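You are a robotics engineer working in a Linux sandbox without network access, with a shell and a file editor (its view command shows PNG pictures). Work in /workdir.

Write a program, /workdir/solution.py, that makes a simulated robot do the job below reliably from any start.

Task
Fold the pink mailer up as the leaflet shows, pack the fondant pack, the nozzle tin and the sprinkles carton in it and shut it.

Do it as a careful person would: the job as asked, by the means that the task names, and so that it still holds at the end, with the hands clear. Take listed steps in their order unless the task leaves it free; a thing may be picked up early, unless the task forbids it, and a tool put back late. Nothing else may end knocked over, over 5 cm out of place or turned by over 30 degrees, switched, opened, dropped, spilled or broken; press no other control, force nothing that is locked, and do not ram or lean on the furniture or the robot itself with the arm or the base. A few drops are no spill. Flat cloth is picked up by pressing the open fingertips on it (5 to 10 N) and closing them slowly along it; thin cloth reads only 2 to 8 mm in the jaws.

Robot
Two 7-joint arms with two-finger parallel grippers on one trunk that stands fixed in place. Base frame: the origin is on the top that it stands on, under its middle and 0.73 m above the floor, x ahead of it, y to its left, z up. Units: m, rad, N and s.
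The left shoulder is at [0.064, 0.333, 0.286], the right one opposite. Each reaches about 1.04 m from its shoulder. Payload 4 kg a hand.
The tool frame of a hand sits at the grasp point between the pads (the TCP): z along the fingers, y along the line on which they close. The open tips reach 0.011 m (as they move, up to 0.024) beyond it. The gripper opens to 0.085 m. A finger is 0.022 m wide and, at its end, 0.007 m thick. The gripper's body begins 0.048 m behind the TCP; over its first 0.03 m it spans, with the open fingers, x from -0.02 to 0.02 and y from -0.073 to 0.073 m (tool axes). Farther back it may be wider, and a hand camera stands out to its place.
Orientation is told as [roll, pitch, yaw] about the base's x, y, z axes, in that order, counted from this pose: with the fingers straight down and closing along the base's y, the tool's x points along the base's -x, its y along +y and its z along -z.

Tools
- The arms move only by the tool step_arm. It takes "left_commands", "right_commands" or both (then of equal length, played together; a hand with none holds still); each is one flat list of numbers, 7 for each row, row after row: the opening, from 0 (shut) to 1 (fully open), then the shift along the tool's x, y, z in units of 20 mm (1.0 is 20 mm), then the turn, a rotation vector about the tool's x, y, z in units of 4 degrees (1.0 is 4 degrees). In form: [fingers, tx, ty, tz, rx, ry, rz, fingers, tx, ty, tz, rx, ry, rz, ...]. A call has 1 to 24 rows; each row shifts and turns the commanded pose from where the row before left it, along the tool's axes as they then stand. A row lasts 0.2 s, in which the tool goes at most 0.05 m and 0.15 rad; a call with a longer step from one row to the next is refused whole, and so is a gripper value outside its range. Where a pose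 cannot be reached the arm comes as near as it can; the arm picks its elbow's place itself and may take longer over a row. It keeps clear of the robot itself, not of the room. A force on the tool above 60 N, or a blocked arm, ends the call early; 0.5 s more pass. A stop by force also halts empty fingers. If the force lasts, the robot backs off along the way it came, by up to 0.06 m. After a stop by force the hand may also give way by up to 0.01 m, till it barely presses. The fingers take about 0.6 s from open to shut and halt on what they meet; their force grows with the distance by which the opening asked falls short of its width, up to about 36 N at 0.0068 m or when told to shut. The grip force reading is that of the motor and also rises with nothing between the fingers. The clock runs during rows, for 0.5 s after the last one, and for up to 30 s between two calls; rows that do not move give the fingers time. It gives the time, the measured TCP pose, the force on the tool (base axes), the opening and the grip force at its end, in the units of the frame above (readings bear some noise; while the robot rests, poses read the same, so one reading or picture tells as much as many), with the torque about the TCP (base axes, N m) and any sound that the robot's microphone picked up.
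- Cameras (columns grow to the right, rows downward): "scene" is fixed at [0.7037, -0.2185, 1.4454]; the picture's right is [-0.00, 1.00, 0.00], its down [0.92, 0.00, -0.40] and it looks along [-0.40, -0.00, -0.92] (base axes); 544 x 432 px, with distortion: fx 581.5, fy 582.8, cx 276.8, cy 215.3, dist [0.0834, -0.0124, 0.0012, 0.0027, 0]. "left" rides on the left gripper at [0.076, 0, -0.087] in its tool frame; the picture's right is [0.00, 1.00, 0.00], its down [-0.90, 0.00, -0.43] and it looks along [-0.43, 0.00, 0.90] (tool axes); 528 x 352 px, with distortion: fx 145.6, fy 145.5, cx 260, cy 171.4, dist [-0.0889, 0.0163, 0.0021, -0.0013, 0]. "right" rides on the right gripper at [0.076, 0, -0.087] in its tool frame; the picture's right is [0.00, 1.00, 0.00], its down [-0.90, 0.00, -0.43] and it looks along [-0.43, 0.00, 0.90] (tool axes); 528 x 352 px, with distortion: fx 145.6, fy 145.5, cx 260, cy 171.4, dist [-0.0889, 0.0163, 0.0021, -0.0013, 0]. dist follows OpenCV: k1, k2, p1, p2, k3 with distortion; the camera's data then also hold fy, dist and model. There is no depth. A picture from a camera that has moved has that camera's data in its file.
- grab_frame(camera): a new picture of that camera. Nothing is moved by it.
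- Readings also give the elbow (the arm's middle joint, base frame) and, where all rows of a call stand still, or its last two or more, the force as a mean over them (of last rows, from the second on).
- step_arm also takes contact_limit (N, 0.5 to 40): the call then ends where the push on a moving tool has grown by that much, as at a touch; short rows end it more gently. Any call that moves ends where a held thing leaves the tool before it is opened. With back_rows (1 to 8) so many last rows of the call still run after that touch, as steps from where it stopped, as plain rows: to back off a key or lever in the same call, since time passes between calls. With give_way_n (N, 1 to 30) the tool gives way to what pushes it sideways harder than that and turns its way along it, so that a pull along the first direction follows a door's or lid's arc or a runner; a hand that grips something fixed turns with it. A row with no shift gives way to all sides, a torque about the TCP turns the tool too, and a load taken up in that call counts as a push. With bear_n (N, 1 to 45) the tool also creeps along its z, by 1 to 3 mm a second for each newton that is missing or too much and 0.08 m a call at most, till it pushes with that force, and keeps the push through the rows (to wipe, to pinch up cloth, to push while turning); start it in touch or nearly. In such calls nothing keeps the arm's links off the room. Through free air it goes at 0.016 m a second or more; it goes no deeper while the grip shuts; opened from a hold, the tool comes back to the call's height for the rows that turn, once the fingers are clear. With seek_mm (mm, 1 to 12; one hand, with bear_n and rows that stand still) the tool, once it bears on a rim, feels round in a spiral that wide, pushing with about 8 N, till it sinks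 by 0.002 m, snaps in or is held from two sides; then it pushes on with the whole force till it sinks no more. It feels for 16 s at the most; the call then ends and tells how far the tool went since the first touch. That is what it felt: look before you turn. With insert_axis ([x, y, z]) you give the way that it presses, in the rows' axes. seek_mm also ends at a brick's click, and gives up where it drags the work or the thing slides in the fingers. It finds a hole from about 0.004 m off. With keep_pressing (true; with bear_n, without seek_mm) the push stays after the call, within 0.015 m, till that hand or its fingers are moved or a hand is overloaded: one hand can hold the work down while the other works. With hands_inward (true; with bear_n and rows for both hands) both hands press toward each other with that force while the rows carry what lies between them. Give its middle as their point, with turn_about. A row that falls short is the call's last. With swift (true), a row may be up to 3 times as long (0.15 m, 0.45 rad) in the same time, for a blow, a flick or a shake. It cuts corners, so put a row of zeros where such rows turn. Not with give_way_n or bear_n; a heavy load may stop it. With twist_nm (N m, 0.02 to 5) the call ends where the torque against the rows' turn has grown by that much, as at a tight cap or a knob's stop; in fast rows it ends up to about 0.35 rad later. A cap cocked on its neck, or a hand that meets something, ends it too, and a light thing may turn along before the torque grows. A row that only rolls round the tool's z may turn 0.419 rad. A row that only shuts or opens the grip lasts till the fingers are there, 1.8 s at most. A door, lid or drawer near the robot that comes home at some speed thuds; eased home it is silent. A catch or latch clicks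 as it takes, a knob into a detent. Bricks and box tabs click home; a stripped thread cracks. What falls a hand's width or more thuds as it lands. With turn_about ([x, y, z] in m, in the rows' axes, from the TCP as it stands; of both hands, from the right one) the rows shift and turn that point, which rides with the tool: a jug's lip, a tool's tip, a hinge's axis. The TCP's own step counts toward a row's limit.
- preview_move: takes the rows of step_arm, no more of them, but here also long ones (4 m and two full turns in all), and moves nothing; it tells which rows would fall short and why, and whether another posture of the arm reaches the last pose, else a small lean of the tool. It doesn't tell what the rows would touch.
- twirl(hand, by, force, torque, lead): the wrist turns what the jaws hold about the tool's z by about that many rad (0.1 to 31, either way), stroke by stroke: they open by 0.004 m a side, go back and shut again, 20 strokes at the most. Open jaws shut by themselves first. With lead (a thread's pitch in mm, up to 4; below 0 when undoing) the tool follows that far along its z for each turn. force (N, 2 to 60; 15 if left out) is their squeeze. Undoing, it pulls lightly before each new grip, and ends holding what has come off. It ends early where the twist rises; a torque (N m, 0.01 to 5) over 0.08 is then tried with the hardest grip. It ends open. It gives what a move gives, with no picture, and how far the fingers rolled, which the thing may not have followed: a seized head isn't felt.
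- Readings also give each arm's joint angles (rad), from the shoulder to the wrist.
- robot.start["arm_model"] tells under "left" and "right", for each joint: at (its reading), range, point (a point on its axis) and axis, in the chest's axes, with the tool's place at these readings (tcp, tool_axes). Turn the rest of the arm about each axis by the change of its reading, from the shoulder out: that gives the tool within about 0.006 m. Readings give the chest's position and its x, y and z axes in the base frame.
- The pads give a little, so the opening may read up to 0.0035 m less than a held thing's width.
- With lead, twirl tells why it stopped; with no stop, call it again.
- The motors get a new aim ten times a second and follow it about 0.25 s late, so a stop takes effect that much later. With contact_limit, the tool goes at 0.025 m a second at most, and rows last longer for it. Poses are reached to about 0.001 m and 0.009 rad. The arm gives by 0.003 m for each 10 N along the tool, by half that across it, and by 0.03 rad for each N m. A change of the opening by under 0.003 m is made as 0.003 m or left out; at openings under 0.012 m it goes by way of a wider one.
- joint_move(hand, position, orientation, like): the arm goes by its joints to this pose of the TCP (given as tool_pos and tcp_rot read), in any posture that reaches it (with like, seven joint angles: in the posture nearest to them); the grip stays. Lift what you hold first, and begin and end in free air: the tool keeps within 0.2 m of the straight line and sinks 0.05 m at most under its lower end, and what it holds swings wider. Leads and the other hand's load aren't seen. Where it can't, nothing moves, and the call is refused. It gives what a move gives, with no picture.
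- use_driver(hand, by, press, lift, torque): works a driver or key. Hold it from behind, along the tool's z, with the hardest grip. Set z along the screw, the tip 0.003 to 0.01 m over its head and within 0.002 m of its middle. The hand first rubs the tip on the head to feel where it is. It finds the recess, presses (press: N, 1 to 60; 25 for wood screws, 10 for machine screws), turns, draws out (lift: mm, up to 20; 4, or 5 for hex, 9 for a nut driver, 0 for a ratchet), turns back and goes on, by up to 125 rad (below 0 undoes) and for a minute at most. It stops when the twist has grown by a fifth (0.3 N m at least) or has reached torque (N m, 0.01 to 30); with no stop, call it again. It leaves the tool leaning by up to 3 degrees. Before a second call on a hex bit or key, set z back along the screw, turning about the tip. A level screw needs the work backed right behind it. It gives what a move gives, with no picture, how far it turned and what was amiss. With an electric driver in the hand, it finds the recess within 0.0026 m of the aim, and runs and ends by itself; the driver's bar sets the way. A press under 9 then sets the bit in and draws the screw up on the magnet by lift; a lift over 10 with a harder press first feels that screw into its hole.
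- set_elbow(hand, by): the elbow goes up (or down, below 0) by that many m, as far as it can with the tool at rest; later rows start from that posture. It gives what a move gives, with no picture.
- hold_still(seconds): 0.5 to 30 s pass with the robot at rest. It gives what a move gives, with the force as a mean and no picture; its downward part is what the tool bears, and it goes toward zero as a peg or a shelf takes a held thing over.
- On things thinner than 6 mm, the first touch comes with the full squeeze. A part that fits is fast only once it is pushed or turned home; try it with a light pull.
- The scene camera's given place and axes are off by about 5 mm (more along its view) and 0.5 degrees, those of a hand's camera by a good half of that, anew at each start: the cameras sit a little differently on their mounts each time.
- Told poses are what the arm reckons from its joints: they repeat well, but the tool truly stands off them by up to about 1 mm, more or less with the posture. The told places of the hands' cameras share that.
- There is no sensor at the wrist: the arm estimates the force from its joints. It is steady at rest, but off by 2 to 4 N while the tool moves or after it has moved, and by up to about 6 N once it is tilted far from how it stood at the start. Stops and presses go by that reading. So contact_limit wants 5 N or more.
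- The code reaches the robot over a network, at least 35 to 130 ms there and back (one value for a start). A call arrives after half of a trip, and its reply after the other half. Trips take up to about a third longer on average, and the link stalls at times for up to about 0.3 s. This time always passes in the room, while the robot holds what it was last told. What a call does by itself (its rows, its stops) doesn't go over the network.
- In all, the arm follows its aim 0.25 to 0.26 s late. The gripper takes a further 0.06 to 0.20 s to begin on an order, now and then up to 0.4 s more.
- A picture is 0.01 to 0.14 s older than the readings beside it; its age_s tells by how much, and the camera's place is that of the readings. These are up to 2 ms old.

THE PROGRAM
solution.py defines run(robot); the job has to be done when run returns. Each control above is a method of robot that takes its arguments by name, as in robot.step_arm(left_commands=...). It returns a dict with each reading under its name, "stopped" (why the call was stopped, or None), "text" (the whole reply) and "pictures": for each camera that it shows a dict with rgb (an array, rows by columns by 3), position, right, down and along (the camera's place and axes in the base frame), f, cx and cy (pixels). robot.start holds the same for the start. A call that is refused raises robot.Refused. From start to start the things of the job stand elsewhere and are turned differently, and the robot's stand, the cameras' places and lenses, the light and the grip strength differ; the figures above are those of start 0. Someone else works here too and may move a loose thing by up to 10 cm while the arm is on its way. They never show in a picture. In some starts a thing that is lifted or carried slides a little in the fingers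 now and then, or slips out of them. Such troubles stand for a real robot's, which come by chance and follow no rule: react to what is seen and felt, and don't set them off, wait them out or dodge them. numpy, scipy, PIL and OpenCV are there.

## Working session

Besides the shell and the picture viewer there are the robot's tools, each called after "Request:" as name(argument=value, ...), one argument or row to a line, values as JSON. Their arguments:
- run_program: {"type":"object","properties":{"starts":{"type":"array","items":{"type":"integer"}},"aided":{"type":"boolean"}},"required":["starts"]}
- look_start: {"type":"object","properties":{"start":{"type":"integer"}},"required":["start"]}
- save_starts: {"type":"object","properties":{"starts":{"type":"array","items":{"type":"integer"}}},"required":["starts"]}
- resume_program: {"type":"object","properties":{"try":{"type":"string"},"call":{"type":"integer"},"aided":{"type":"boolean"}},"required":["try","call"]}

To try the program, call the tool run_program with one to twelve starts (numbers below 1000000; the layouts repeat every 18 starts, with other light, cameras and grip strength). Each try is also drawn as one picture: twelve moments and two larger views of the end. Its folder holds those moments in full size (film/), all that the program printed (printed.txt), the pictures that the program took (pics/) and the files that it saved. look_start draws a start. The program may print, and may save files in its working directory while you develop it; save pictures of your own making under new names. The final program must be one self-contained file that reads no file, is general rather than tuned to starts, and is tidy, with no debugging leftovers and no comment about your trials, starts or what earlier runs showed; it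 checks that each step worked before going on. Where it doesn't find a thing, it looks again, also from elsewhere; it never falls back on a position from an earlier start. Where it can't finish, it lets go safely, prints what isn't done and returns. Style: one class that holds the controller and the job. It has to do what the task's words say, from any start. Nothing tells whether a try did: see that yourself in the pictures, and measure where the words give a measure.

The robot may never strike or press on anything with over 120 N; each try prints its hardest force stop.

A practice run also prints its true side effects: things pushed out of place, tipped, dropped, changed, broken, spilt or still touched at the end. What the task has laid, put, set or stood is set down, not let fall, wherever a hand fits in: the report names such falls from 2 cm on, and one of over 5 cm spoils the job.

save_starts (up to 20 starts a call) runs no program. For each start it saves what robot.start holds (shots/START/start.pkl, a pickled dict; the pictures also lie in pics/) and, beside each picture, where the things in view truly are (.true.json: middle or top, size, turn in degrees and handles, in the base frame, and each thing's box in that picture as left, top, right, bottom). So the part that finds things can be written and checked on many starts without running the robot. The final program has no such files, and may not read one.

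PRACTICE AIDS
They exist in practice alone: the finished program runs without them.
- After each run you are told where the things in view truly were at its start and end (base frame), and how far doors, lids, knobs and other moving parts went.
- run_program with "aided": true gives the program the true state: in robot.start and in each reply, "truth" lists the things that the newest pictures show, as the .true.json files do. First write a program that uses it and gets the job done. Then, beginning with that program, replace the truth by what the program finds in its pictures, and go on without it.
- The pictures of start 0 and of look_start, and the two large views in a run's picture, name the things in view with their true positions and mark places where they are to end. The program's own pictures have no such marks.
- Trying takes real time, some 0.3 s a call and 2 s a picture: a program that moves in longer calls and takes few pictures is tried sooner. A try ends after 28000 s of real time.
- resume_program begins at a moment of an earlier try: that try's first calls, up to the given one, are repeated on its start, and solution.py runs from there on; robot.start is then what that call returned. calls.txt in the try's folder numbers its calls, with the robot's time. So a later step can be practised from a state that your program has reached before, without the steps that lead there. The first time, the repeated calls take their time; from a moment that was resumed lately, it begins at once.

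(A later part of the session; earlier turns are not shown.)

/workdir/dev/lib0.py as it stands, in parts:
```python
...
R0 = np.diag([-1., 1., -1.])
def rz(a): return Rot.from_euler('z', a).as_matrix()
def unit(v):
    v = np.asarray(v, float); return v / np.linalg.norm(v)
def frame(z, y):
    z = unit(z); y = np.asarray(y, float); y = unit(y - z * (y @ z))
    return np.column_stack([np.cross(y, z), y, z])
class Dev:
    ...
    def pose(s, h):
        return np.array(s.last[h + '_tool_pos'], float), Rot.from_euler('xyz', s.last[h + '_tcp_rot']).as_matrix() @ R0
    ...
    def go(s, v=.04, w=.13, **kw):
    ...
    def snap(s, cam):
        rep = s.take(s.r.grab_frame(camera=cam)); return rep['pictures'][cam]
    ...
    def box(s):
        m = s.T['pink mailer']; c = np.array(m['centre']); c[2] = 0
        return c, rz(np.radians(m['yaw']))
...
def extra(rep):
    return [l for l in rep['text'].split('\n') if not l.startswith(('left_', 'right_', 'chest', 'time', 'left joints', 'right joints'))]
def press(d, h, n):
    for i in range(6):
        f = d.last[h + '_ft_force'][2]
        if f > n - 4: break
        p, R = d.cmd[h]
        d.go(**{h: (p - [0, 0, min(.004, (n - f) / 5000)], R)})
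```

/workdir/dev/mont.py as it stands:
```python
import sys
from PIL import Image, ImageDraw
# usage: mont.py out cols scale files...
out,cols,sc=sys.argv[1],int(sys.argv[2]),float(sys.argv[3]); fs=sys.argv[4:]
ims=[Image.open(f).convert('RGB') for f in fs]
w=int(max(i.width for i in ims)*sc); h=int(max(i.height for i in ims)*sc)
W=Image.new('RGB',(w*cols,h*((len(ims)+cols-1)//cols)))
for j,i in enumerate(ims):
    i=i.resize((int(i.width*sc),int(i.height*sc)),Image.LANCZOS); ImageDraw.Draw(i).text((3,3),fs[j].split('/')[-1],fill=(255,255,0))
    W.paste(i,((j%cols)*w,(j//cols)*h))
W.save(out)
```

```bash
cd /workdir
cat > dev/e9.py <<'E'
import re
def run(robot):
    d = Dev(robot)
    c, B = d.box()
    camdown = lambda yaw: rz(yaw) @ frame([-.43, 0, -.903], [0, 1, 0])
    def look(h, p, yaw):
        R = camdown(yaw); rep = d.go(**{h: (np.array(p) - R @ [.076, 0, -.087], R)}); print(extra(rep)); d.snap(h)
    def probe(h, p, R):
        rows = d.rows(h, d.cmd[h], (np.array(p, float), R), 1, d.grip[h])
        t = robot.preview_move(**{h + '_commands': [float(x) for r in rows for x in r]})['text']
        m = re.search(r'short by ([\d.]+) m', t); a = d.cmd[h][0]; s = float(m.group(1)) if m else 0
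        print('probe', h, d.grip[h], a, '->', np.array(p) + unit(a - p) * s, t[t.find('(row') + 8:][:40])
    d.go(left=([.3, .5, .35], R0, 0))
    look('right', c + B @ [.11, .0, .17], np.pi / 2 * 0)
    look('right', c + B @ [.06, .17, .17], np.pi / 2 * 0)
    look('right', c + B @ [.0, .06, .3], np.pi / 2 * 0)
    d.go(right=([.3, 0, .2], R0, 0))
    for yaw, g in ((0, 0), (np.pi, 0), (np.pi / 2, 0), (np.pi / 2, 1)):
        R = rz(-yaw) @ R0
        for z in (.03, .1, .2):
            d.go(right=([.25, 0, z + .01], R, g)); probe('right', [0, 0, z + .01], R)
            if z == .03 and g == 0 and yaw != np.pi: d.snap('right')
    # hand against hand
    d.go(right=([.4, -.15, .15], R0, 0), left=([.4, .15, .15], R0, 0))
    probe('right', [.4, .15, .15], R0)
    Rr, Rl = frame([0, 0, -1], [-1, 0, 0]), frame([0, 0, -1], [1, 0, 0])
    print(Rr, Rl)
    Rr, Rl = Rl, Rr
    d.go(right=([.4, -.15, .15], Rr, 0), left=([.4, .15, .15], Rl, 0)); probe('right', [.4, .15, .15], Rr)
    Rr2, Rl2 = frame([0, .45, -1], Rr[:, 1]), frame([0, -.45, -1], Rl[:, 1])
    d.go(right=([.4, -.15, .15], Rr2, 0), left=([.4, .05, .15], Rl2, 0)); probe('right', [.4, .15, .15], Rr2)
    # views of the right hand
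    Rl3 = frame([0, -1, -.1], Rl[:, 1])
    rep = d.go(right=([.4, -.1, .2], R0, 0), left=([.4, .02, .2], Rl3, 1)); print(extra(rep)); d.snap('left'); print(d.pose('right'))
    rep = d.go(right=([.4, -.1, .2], Rr, 0)); d.snap('left'); print(d.pose('right'))
    rep = d.go(right=([.4, -.1, .2], Rr, 1)); d.snap('left')
    rep = d.go(right=([.4, -.1, .2], Rr, .55)); d.snap('left')
E
cat dev/lib0.py dev/e9.py > solution.py
```

```text
(no output)
```

Request:
run_program(
  starts=[6],
)

```text
start 6: the program crashed; ended at 0 s after 0 calls; force stops 0; side effects: none; picture: runs/013_start6/film.png
truly, at the start (base frame, m): pink mailer middle [0.184, 0.091, 0.002], turned -82.0 degrees; fondant pack middle [0.296, 0.324, 0.012], turned 84.0 degrees; pink mailer inside top [0.188, 0.091, 0.003], turned -82.0 degrees; nozzle tin middle [0.014, -0.106, 0.011], turned -70.0 degrees; sprinkles carton middle [0.142, -0.21, 0.013], turned 62.0 degrees; pink mailer right lid wing middle [0.368, 0.001, 0.002], turned to 0.0 degrees (shut 90.0, open 0.0); pink mailer right back ear middle [0.284, -0.022, 0.002], turned to 0.0 degrees (shut 90.0, open 0.0); pink mailer lid middle [0.352, 0.114, 0.002], turned to -0.0 degrees (shut 90.0, open 0.0); pink mailer tuck flap middle [0.431, 0.124, 0.002], turned to -0.0 degrees (shut 90.0, open 0.0); pink mailer back wall middle [0.269, 0.102, 0.002], turned to -0.0 degrees (shut 90.0, open 0.0); pink mailer right outer wall middle [0.202, -0.041, 0.002], turned to -0.0 degrees (shut 90.0, open 0.0); pink mailer right wall top middle [0.206, -0.073, 0.002], turned to 0.0 degrees (shut 90.0, open 0.0); pink mailer right inner wall middle [0.21, -0.104, 0.002], turned to 0.0 degrees (shut 90.0, open 0.0); pink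 mailer left lid wing middle [0.337, 0.226, 0.002], turned to 0.0 degrees (shut 90.0, open 0.0); leaflet middle [0.507, 0.492, 0.133], turned -88.0 degrees; pink mailer left back ear middle [0.25, 0.226, 0.002], turned to 0.0 degrees (shut 90.0, open 0.0)
truly, at the end (base frame, m): pink mailer middle [0.184, 0.091, 0.002], turned -82.0 degrees; fondant pack middle [0.296, 0.324, 0.012], turned 84.0 degrees; pink mailer inside top [0.188, 0.091, 0.003], turned -82.0 degrees; nozzle tin middle [0.014, -0.106, 0.011], turned -70.0 degrees; sprinkles carton middle [0.142, -0.21, 0.013], turned 62.0 degrees; pink mailer right lid wing middle [0.368, 0.001, 0.002], turned to 0.0 degrees (shut 90.0, open 0.0); pink mailer right back ear middle [0.284, -0.022, 0.002], turned to 0.0 degrees (shut 90.0, open 0.0); pink mailer lid middle [0.352, 0.114, 0.002], turned to -0.0 degrees (shut 90.0, open 0.0); pink mailer tuck flap middle [0.431, 0.124, 0.002], turned to -0.0 degrees (shut 90.0, open 0.0); pink mailer back wall middle [0.269, 0.102, 0.002], turned to -0.0 degrees (shut 90.0, open 0.0); pink mailer right outer wall middle [0.202, -0.041, 0.002], turned to -0.0 degrees (shut 90.0, open 0.0); pink mailer right wall top middle [0.206, -0.073, 0.002], turned to 0.0 degrees (shut 90.0, open 0.0); pink mailer right inner wall middle [0.21, -0.104, 0.002], turned to 0.0 degrees (shut 90.0, open 0.0); pink mailer left lid wing middle [0.337, 0.226, 0.002], turned to 0.0 degrees (shut 90.0, open 0.0); leaflet middle [0.507, 0.492, 0.133], turned -88.0 degrees; pink mailer left back ear middle [0.25, 0.226, 0.002], turned to 0.0 degrees (shut 90.0, open 0.0)
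truly, parts that move: pink mailer right lid wing turns from 90 (shut) to 0 (open) degrees: 0 at the start, 0 to 0 on the way, 0 at the end; pink mailer right back ear turns from 90 (shut) to 0 (open) degrees: 0 at the start, 0 to 0 on the way, 0 at the end; pink mailer lid turns from 90 (shut) to 0 (open) degrees: -0 at the start, -0 to -0 on the way, -0 at the end; pink mailer tuck flap turns from 90 (shut) to 0 (open) degrees: -0 at the start, -0 to -0 on the way, -0 at the end; pink mailer back wall turns from 90 (shut) to 0 (open) degrees: -0 at the start, -0 to -0 on the way, -0 at the end; pink mailer right outer wall turns from 90 (shut) to 0 (open) degrees: -0 at the start, -0 to -0 on the way, -0 at the end; pink mailer right wall top turns from 90 (shut) to 0 (open) degrees: 0 at the start, 0 to 0 on the way, 0 at the end; pink mailer right inner wall turns from 90 (shut) to 0 (open) degrees: 0 at the start, 0 to 0 on the way, 0 at the end
Traceback (most recent call last):
  File "solution.py", line 82, in run
    c, B = d.box()
           ~~~~~^^
  File "solution.py", line 54, in box
    m = s.T['pink mailer']; c = np.array(m['centre']); c[2] = 0
        ~~~^^^^^^^^^^^^^^^
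KeyError: 'pink mailer'
```

Request:
run_program(
  starts=[6],
  aided=true,
)

```text
start 6: the program ran to its end; ended at 53 s after 49 calls; force stops 0; side effects: none; picture: runs/014_start6/film.png
truly, at the start (base frame, m): pink mailer middle [0.184, 0.091, 0.002], turned -82.0 degrees; fondant pack middle [0.296, 0.324, 0.012], turned 84.0 degrees; pink mailer inside top [0.188, 0.091, 0.003], turned -82.0 degrees; nozzle tin middle [0.014, -0.106, 0.011], turned -70.0 degrees; sprinkles carton middle [0.142, -0.21, 0.013], turned 62.0 degrees; pink mailer right lid wing middle [0.368, 0.001, 0.002], turned to 0.0 degrees (shut 90.0, open 0.0); pink mailer right back ear middle [0.284, -0.022, 0.002], turned to 0.0 degrees (shut 90.0, open 0.0); pink mailer lid middle [0.352, 0.114, 0.002], turned to -0.0 degrees (shut 90.0, open 0.0); pink mailer tuck flap middle [0.431, 0.124, 0.002], turned to -0.0 degrees (shut 90.0, open 0.0); pink mailer back wall middle [0.269, 0.102, 0.002], turned to -0.0 degrees (shut 90.0, open 0.0); pink mailer right outer wall middle [0.202, -0.041, 0.002], turned to -0.0 degrees (shut 90.0, open 0.0); pink mailer right wall top middle [0.206, -0.073, 0.002], turned to 0.0 degrees (shut 90.0, open 0.0); pink mailer right inner wall middle [0.21, -0.104, 0.002], turned to 0.0 degrees (shut 90.0, open 0.0); pink mailer left lid wing middle [0.337, 0.226, 0.002], turned to 0.0 degrees (shut 90.0, open 0.0); leaflet middle [0.507, 0.492, 0.133], turned -88.0 degrees; pink mailer left back ear middle [0.25, 0.226, 0.002], turned to 0.0 degrees (shut 90.0, open 0.0)
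truly, at the end (base frame, m): pink mailer middle [0.184, 0.091, 0.002], turned -82.0 degrees; fondant pack middle [0.296, 0.324, 0.012], turned 84.0 degrees; pink mailer inside top [0.188, 0.091, 0.003], turned -82.0 degrees; nozzle tin middle [0.014, -0.106, 0.011], turned -70.0 degrees; sprinkles carton middle [0.142, -0.21, 0.013], turned 62.0 degrees; pink mailer right lid wing middle [0.368, 0.001, 0.002], turned to 0.0 degrees (shut 90.0, open 0.0); pink mailer lid middle [0.352, 0.114, 0.002], turned to -0.0 degrees (shut 90.0, open 0.0); pink mailer tuck flap middle [0.431, 0.124, 0.002], turned to -0.0 degrees (shut 90.0, open 0.0); pink mailer right inner wall middle [0.21, -0.104, 0.002], turned to 0.0 degrees (shut 90.0, open 0.0); pink mailer right back ear middle [0.284, -0.022, 0.002], turned to 0.0 degrees (shut 90.0, open 0.0); pink mailer right wall top middle [0.206, -0.073, 0.002], turned to 0.0 degrees (shut 90.0, open 0.0); pink mailer back wall middle [0.269, 0.102, 0.002], turned to -0.0 degrees (shut 90.0, open 0.0); pink mailer right outer wall middle [0.202, -0.041, 0.002], turned to -0.0 degrees (shut 90.0, open 0.0); pink mailer left lid wing middle [0.337, 0.226, 0.002], turned to 0.0 degrees (shut 90.0, open 0.0); pink mailer right front ear middle [0.117, -0.044, 0.002], turned to -0.0 degrees (shut 90.0, open 0.0); pink mailer left back ear middle [0.25, 0.226, 0.002], turned to 0.0 degrees (shut 90.0, open 0.0)
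truly, parts that move: pink mailer right lid wing turns from 90 (shut) to 0 (open) degrees: 0 at the start, 0 to 0 on the way, 0 at the end; pink mailer right back ear turns from 90 (shut) to 0 (open) degrees: 0 at the start, 0 to 0 on the way, 0 at the end; pink mailer lid turns from 90 (shut) to 0 (open) degrees: -0 at the start, -0 to -0 on the way, -0 at the end; pink mailer tuck flap turns from 90 (shut) to 0 (open) degrees: -0 at the start, -0 to -0 on the way, -0 at the end; pink mailer back wall turns from 90 (shut) to 0 (open) degrees: -0 at the start, -0 to -0 on the way, -0 at the end; pink mailer right outer wall turns from 90 (shut) to 0 (open) degrees: -0 at the start, -0 to -0 on the way, -0 at the end; pink mailer right wall top turns from 90 (shut) to 0 (open) degrees: 0 at the start, 0 to 0 on the way, 0 at the end; pink mailer right inner wall turns from 90 (shut) to 0 (open) degrees: 0 at the start, 0 to 0 on the way, 0 at the end
[]
STOP stopped in row 5 (right hand): the arm was blocked; the commanded pose is now the measured one
['the right forearm leant on something, up to 61 N', 'stops so far: 1', 'stopped in row 5 (right hand): the arm was blocked; the commanded pose is now the measured one']
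['stops so far: 1']
probe right 0 [0.25 0.   0.04] -> [0.149 0.    0.04 ] the arm would meet the robot's body; sho
probe right 0 [0.25 0.   0.11] -> [0.131 0.    0.11 ] the arm would meet the robot's body; sho
probe right 0 [0.25 0.   0.21] -> [0.106 0.    0.21 ] the arm would meet the robot's body; sho
probe right 0 [0.25 0.   0.04] -> [0.135 0.    0.04 ] the arm would meet the robot's body; sho
probe right 0 [0.25 0.   0.11] -> [0.114 0.    0.11 ] the arm would meet the robot's body; sho
probe right 0 [0.25 0.   0.21] -> [0.089 0.    0.21 ] the arm would meet the robot's body; sho
probe right 0 [0.25 0.   0.04] -> [0.159 0.    0.04 ] the arm would meet the robot's body; sho
probe right 0 [0.25 0.   0.11] -> [0.109 0.    0.11 ] the arm would meet the robot's body; sho
probe right 0 [0.25 0.   0.21] -> [0.067 0.    0.21 ] the arm would meet the robot's body; sho
probe right 1 [0.25 0.   0.04] -> [0.18 0.   0.04] the arm would meet the robot's body; sho
probe right 1 [0.25 0.   0.11] -> [0.146 0.    0.11 ] the arm would meet the robot's body; sho
probe right 1 [0.25 0.   0.21] -> [0.086 0.    0.21 ] the arm would meet the robot's body; sho
probe right 0 [ 0.4  -0.15  0.15] -> [0.4  0.13 0.15] the arm would meet the other arm; short 
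[[-0. -1.  0.]
 [-1.  0.  0.]
 [-0.  0. -1.]] [[-0.  1.  0.]
 [ 1.  0.  0.]
 [ 0.  0. -1.]]
probe right 0 [ 0.4  -0.15  0.15] -> [0.4   0.134 0.15 ] the arm would meet the other arm; short 
probe right 0 [ 0.4  -0.15  0.15] -> [0.4  0.15 0.15] ow is in reach
['stops so far: 1']
(array([ 0.3235, -0.1352,  0.1996]), array([[-1.   ,  0.002, -0.005],
       [ 0.002,  1.   ,  0.003],
       [ 0.005,  0.003, -1.   ]]))
(array([ 0.3231, -0.1352,  0.1997]), array([[ 0.0072,  1.    , -0.005 ],
       [ 1.    , -0.0072,  0.005 ],
       [ 0.005 , -0.005 , -1.    ]]))
```

```bash
cd /workdir; ls runs/014_start6/pics | grep png; head -12 runs/014_start6/printed.txt | cut -c1-250
```

```text
000_left.png
000_right.png
000_scene.png
003_right.png
006_right.png
008_right.png
013_right.png
029_right.png
050_left.png
053_left.png
055_left.png
057_left.png
[]
STOP stopped in row 5 (right hand): the arm was blocked; the commanded pose is now the measured one
['the right forearm leant on something, up to 61 N', 'stops so far: 1', 'stopped in row 5 (right hand): the arm was blocked; the commanded pose is now the measured one']
['stops so far: 1']
probe right 0 [0.25 0.   0.04] -> [0.149 0.    0.04 ] the arm would meet the robot's body; sho
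probe right 0 [0.25 0.   0.11] -> [0.131 0.    0.11 ] the arm would meet the robot's body; sho
probe right 0 [0.25 0.   0.21] -> [0.106 0.    0.21 ] the arm would meet the robot's body; sho
probe right 0 [0.25 0.   0.04] -> [0.135 0.    0.04 ] the arm would meet the robot's body; sho
probe right 0 [0.25 0.   0.11] -> [0.114 0.    0.11 ] the arm would meet the robot's body; sho
probe right 0 [0.25 0.   0.21] -> [0.089 0.    0.21 ] the arm would meet the robot's body; sho
probe right 0 [0.25 0.   0.04] -> [0.159 0.    0.04 ] the arm would meet the robot's body; sho
probe right 0 [0.25 0.   0.11] -> [0.109 0.    0.11 ] the arm would meet the robot's body; sho
```

```bash
cd /workdir; ls; ls runs; ls runs/014_start6 runs/014_start6/pics runs/014_start6/film; cat dev/lib0.py; cat dev/e9.py; cat dev/mont.py
```

```text
dev
geo.py
pics
runs
shots
solution.py
start0
v
002_start6
003_start8
004_start8
005_start4
006_start4
007_start4
008_start4
009_start4
010_start4
011_start4
012_start4
013_start6
014_start6
runs/014_start6:
calls.txt
film
film.png
pics
printed.txt
solution.py

runs/014_start6/film:
00_0s.png
01_6s.png
02_11s.png
03_11s.png
04_19s.png
05_26s.png
06_32s.png
07_37s.png
08_43s.png
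09_43s.png
10_50s.png
11_53s.png

runs/014_start6/pics:
000_left.json
000_left.png
000_right.json
000_right.png
000_scene.json
000_scene.png
003_right.json
003_right.png
006_right.json
006_right.png
008_right.json
008_right.png
013_right.json
013_right.png
029_right.json
029_right.png
050_left.json
050_left.png
053_left.json
053_left.png
055_left.json
055_left.png
057_left.json
057_left.png
import time, pickle
import numpy as np
from scipy.spatial.transform import Rotation as Rot
np.set_printoptions(precision=4, suppress=True, linewidth=200)
R0 = np.diag([-1., 1., -1.])
def rz(a): return Rot.from_euler('z', a).as_matrix()
def unit(v):
    v = np.asarray(v, float); return v / np.linalg.norm(v)
def frame(z, y):
    z = unit(z); y = np.asarray(y, float); y = unit(y - z * (y @ z))
    return np.column_stack([np.cross(y, z), y, z])
class Dev:
    def __init__(s, robot):
        s.r = robot; s.last = dict(robot.start); s.n = 0; s.T = {}
        s.cmd = {h: s.pose(h) for h in ('left', 'right')}
        s.grip = {h: min(1., s.last[h + '_opening'] / .085) for h in ('left', 'right')}
        s.take(robot.start)
    def take(s, rep):
        s.last.update(rep)
        tr = rep.get('truth')
        if tr:
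            if isinstance(tr, dict): tr = tr.get('things', tr)
            s.fresh = set()
            for t in tr: s.T[t['name']] = t; s.fresh.add(t['name'])
        return rep
    def pose(s, h):
        return np.array(s.last[h + '_tool_pos'], float), Rot.from_euler('xyz', s.last[h + '_tcp_rot']).as_matrix() @ R0
    def rows(s, h, a, b, n, g):
        out = []; p, R = a
        rv = Rot.from_matrix(R.T @ b[1]).as_rotvec() / n; d = (b[0] - p) / n
        for i in range(n):
            out.append([g, *(R.T @ d / .02), *(rv / np.radians(4))]); R = R @ Rot.from_rotvec(rv).as_matrix()
        return out
    def go(s, v=.04, w=.13, **kw):
        tg = {h: kw.pop(h) for h in ('left', 'right') if h in kw}
        n = 1
        for h, t in tg.items():
            n = max(n, int(np.ceil(max(np.linalg.norm(t[0] - s.cmd[h][0]) / v, Rot.from_matrix(s.cmd[h][1].T @ t[1]).magnitude() / w))))
        R = {}
        for h, t in tg.items():
            if len(t) > 2: s.grip[h] = t[2]
            R[h] = s.rows(h, s.cmd[h], (np.array(t[0], float), t[1]), n, s.grip[h])
        for i in range(0, n, 24):
            t0 = time.time()
            rep = s.take(s.r.step_arm(**{h + '_commands': [float(x) for r in R[h][i:i + 24] for x in r] for h in R}, **kw))
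            if rep['stopped']: print('STOP', rep['stopped'])
        for h, t in tg.items():
            s.cmd[h] = (np.array(t[0], float), t[1])
        return rep
    def snap(s, cam):
        rep = s.take(s.r.grab_frame(camera=cam)); return rep['pictures'][cam]
    def sync(s, h): s.cmd[h] = s.pose(h)
    def box(s):
        m = s.T['pink mailer']; c = np.array(m['centre']); c[2] = 0
        return c, rz(np.radians(m['yaw']))
    def st(s, tag=''):
        print(tag, 't', s.last['time'], *[f"{h[0]} {s.last[h+'_tool_pos']} F{s.last[h+'_ft_force']} o{s.last[h+'_opening']}" for h in ('left', 'right')])
    def ang(s, tag='', cam='scene'):
        s.snap(cam); m = s.T['pink mailer']
        print('  >>', tag, m['centre'], m['yaw'], m.get('tilt'), {n[12:]: s.T[n]['now'] for n in s.fresh if 'now' in s.T[n] and abs(s.T[n]['now']) > .4})
    def path(s, h, poses, g=None, **kw):
        rows = []; a = s.cmd[h]
        if g is not None: s.grip[h] = g
        for b in poses:
            rows += s.rows(h, a, b, 1, s.grip[h]); a = b
        for i in range(0, len(rows), 24):
            rep = s.take(s.r.step_arm(**{h + '_commands': [float(x) for r in rows[i:i + 24] for x in r]}, **kw))
            if rep['stopped']: print('STOP', rep['stopped'])
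        s.cmd[h] = a
        return rep
def extra(rep):
    return [l for l in rep['text'].split('\n') if not l.startswith(('left_', 'right_', 'chest', 'time', 'left joints', 'right joints'))]
def press(d, h, n):
    for i in range(6):
        f = d.last[h + '_ft_force'][2]
        if f > n - 4: break
        p, R = d.cmd[h]
        d.go(**{h: (p - [0, 0, min(.004, (n - f) / 5000)], R)})
import re
def run(robot):
    d = Dev(robot)
    c, B = d.box()
    camdown = lambda yaw: rz(yaw) @ frame([-.43, 0, -.903], [0, 1, 0])
    def look(h, p, yaw):
        R = camdown(yaw); rep = d.go(**{h: (np.array(p) - R @ [.076, 0, -.087], R)}); print(extra(rep)); d.snap(h)
    def probe(h, p, R):
        rows = d.rows(h, d.cmd[h], (np.array(p, float), R), 1, d.grip[h])
        t = robot.preview_move(**{h + '_commands': [float(x) for r in rows for x in r]})['text']
        m = re.search(r'short by ([\d.]+) m', t); a = d.cmd[h][0]; s = float(m.group(1)) if m else 0
        print('probe', h, d.grip[h], a, '->', np.array(p) + unit(a - p) * s, t[t.find('(row') + 8:][:40])
    d.go(left=([.3, .5, .35], R0, 0))
    look('right', c + B @ [.11, .0, .17], np.pi / 2 * 0)
    look('right', c + B @ [.06, .17, .17], np.pi / 2 * 0)
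    look('right', c + B @ [.0, .06, .3], np.pi / 2 * 0)
    d.go(right=([.3, 0, .2], R0, 0))
    for yaw, g in ((0, 0), (np.pi, 0), (np.pi / 2, 0), (np.pi / 2, 1)):
        R = rz(-yaw) @ R0
        for z in (.03, .1, .2):
            d.go(right=([.25, 0, z + .01], R, g)); probe('right', [0, 0, z + .01], R)
            if z == .03 and g == 0 and yaw != np.pi: d.snap('right')
    # hand against hand
    d.go(right=([.4, -.15, .15], R0, 0), left=([.4, .15, .15], R0, 0))
    probe('right', [.4, .15, .15], R0)
    Rr, Rl = frame([0, 0, -1], [-1, 0, 0]), frame([0, 0, -1], [1, 0, 0])
    print(Rr, Rl)
    Rr, Rl = Rl, Rr
    d.go(right=([.4, -.15, .15], Rr, 0), left=([.4, .15, .15], Rl, 0)); probe('right', [.4, .15, .15], Rr)
    Rr2, Rl2 = frame([0, .45, -1], Rr[:, 1]), frame([0, -.45, -1], Rl[:, 1])
    d.go(right=([.4, -.15, .15], Rr2, 0), left=([.4, .05, .15], Rl2, 0)); probe('right', [.4, .15, .15], Rr2)
    # views of the right hand
    Rl3 = frame([0, -1, -.1], Rl[:, 1])
    rep = d.go(right=([.4, -.1, .2], R0, 0), left=([.4, .02, .2], Rl3, 1)); print(extra(rep)); d.snap('left'); print(d.pose('right'))
    rep = d.go(right=([.4, -.1, .2], Rr, 0)); d.snap('left'); print(d.pose('right'))
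    rep = d.go(right=([.4, -.1, .2], Rr, 1)); d.snap('left')
    rep = d.go(right=([.4, -.1, .2], Rr, .55)); d.snap('left')
import sys
from PIL import Image, ImageDraw
# usage: mont.py out cols scale files...
out,cols,sc=sys.argv[1],int(sys.argv[2]),float(sys.argv[3]); fs=sys.argv[4:]
ims=[Image.open(f).convert('RGB') for f in fs]
w=int(max(i.width for i in ims)*sc); h=int(max(i.height for i in ims)*sc)
W=Image.new('RGB',(w*cols,h*((len(ims)+cols-1)//cols)))
for j,i in enumerate(ims):
    i=i.resize((int(i.width*sc),int(i.height*sc)),Image.LANCZOS); ImageDraw.Draw(i).text((3,3),fs[j].split('/')[-1],fill=(255,255,0))
    W.paste(i,((j%cols)*w,(j//cols)*h))
W.save(out)
```

View /workdir/runs/014_start6/film.png

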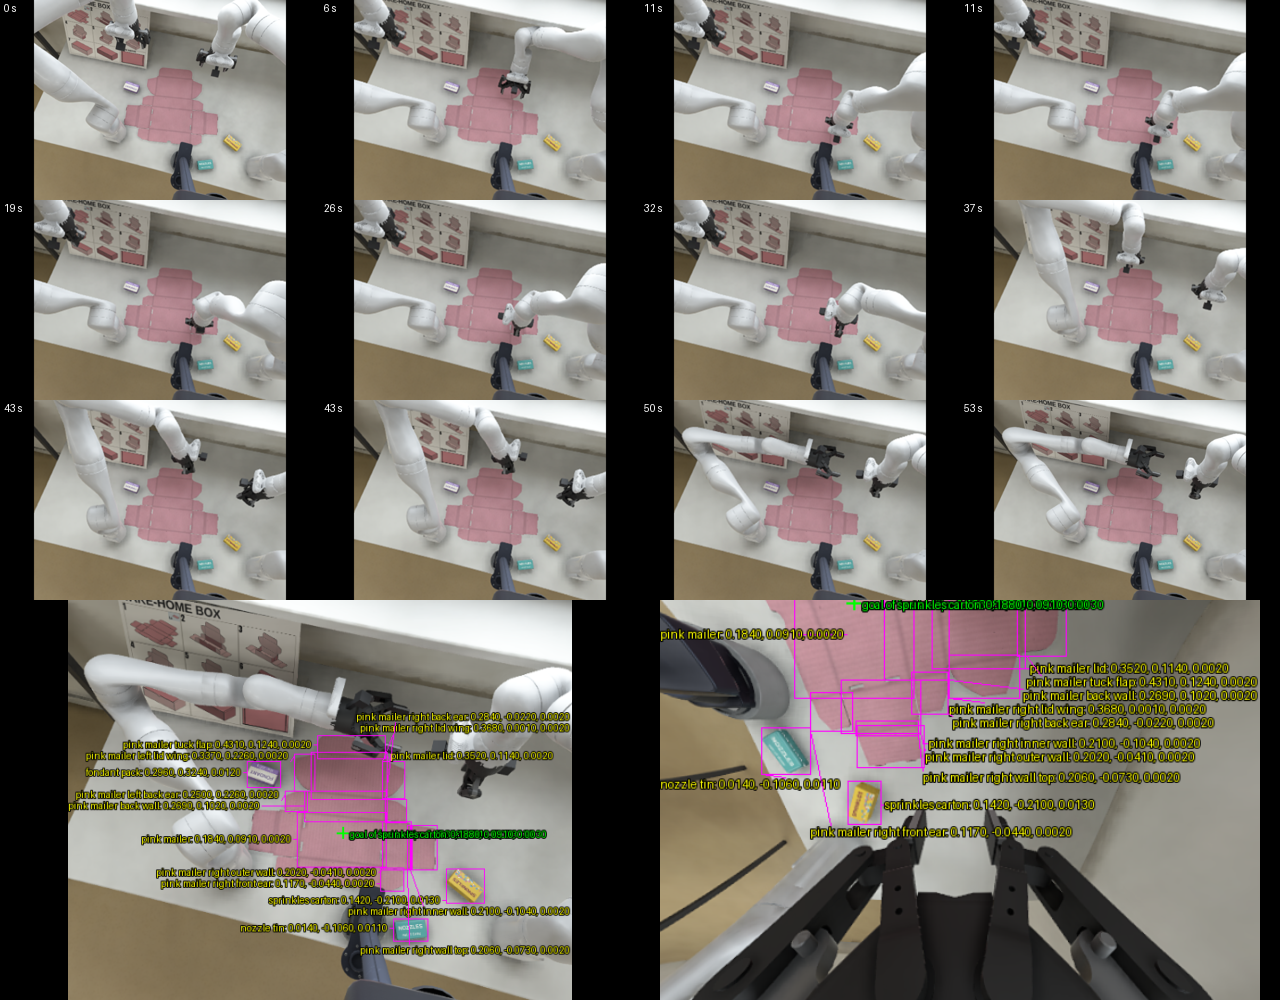

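```bash
cd /workdir; P=runs/014_start6/pics; python3 dev/mont.py v/m.png 3 1 $P/003_right.png $P/006_right.png $P/008_right.png $P/013_right.png $P/029_right.png $P/050_left.png $P/053_left.png $P/055_left.png $P/057_left.png; cat runs/014_start6/printed.txt | cut -c1-220; cat runs/014_start6/calls.txt | head -70 | cut -c1-150
```

```text
[]
STOP stopped in row 5 (right hand): the arm was blocked; the commanded pose is now the measured one
['the right forearm leant on something, up to 61 N', 'stops so far: 1', 'stopped in row 5 (right hand): the arm was blocked; the commanded pose is now the measured one']
['stops so far: 1']
probe right 0 [0.25 0.   0.04] -> [0.149 0.    0.04 ] the arm would meet the robot's body; sho
probe right 0 [0.25 0.   0.11] -> [0.131 0.    0.11 ] the arm would meet the robot's body; sho
probe right 0 [0.25 0.   0.21] -> [0.106 0.    0.21 ] the arm would meet the robot's body; sho
probe right 0 [0.25 0.   0.04] -> [0.135 0.    0.04 ] the arm would meet the robot's body; sho
probe right 0 [0.25 0.   0.11] -> [0.114 0.    0.11 ] the arm would meet the robot's body; sho
probe right 0 [0.25 0.   0.21] -> [0.089 0.    0.21 ] the arm would meet the robot's body; sho
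probe right 0 [0.25 0.   0.04] -> [0.159 0.    0.04 ] the arm would meet the robot's body; sho
probe right 0 [0.25 0.   0.11] -> [0.109 0.    0.11 ] the arm would meet the robot's body; sho
probe right 0 [0.25 0.   0.21] -> [0.067 0.    0.21 ] the arm would meet the robot's body; sho
probe right 1 [0.25 0.   0.04] -> [0.18 0.   0.04] the arm would meet the robot's body; sho
probe right 1 [0.25 0.   0.11] -> [0.146 0.    0.11 ] the arm would meet the robot's body; sho
probe right 1 [0.25 0.   0.21] -> [0.086 0.    0.21 ] the arm would meet the robot's body; sho
probe right 0 [ 0.4  -0.15  0.15] -> [0.4  0.13 0.15] the arm would meet the other arm; short 
[[-0. -1.  0.]
 [-1.  0.  0.]
 [-0.  0. -1.]] [[-0.  1.  0.]
 [ 1.  0.  0.]
 [ 0.  0. -1.]]
probe right 0 [ 0.4  -0.15  0.15] -> [0.4   0.134 0.15 ] the arm would meet the other arm; short 
probe right 0 [ 0.4  -0.15  0.15] -> [0.4  0.15 0.15] ow is in reach
['stops so far: 1']
(array([ 0.3235, -0.1352,  0.1996]), array([[-1.   ,  0.002, -0.005],
       [ 0.002,  1.   ,  0.003],
       [ 0.005,  0.003, -1.   ]]))
(array([ 0.3231, -0.1352,  0.1997]), array([[ 0.0072,  1.    , -0.005 ],
       [ 1.    , -0.0072,  0.005 ],
       [ 0.005 , -0.005 , -1.    ]]))
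1 2.0 s step_arm
2 4.2 s step_arm
3 4.3 s grab_frame
4 5.8 s step_arm
5 5.9 s grab_frame
6 7.7 s step_arm
7 7.8 s grab_frame
8 9.3 s step_arm
9 10.9 s step_arm
10 11.1 s preview_move
11 11.2 s grab_frame
12 12.2 s step_arm
13 12.5 s preview_move
14 13.8 s step_arm
15 13.9 s preview_move
16 19.4 s step_arm
17 20.2 s step_arm
18 20.3 s preview_move
19 21.4 s step_arm
20 21.5 s preview_move
21 22.7 s step_arm
22 22.9 s preview_move
23 26.1 s step_arm
24 26.2 s preview_move
25 26.4 s grab_frame
26 27.4 s step_arm
27 27.6 s preview_move
28 28.8 s step_arm
29 28.9 s preview_move
30 30.7 s step_arm
31 30.9 s preview_move
32 31.9 s step_arm
33 32.0 s preview_move
34 33.2 s step_arm
35 33.4 s preview_move
36 37.4 s step_arm
37 37.5 s preview_move
38 40.8 s step_arm
39 40.9 s preview_move
40 43.2 s step_arm
41 43.3 s preview_move
42 46.6 s step_arm
43 46.7 s grab_frame
44 50.0 s step_arm
45 50.1 s grab_frame
46 51.5 s step_arm
47 51.7 s grab_frame
48 52.9 s step_arm
49 53.1 s grab_frame
```

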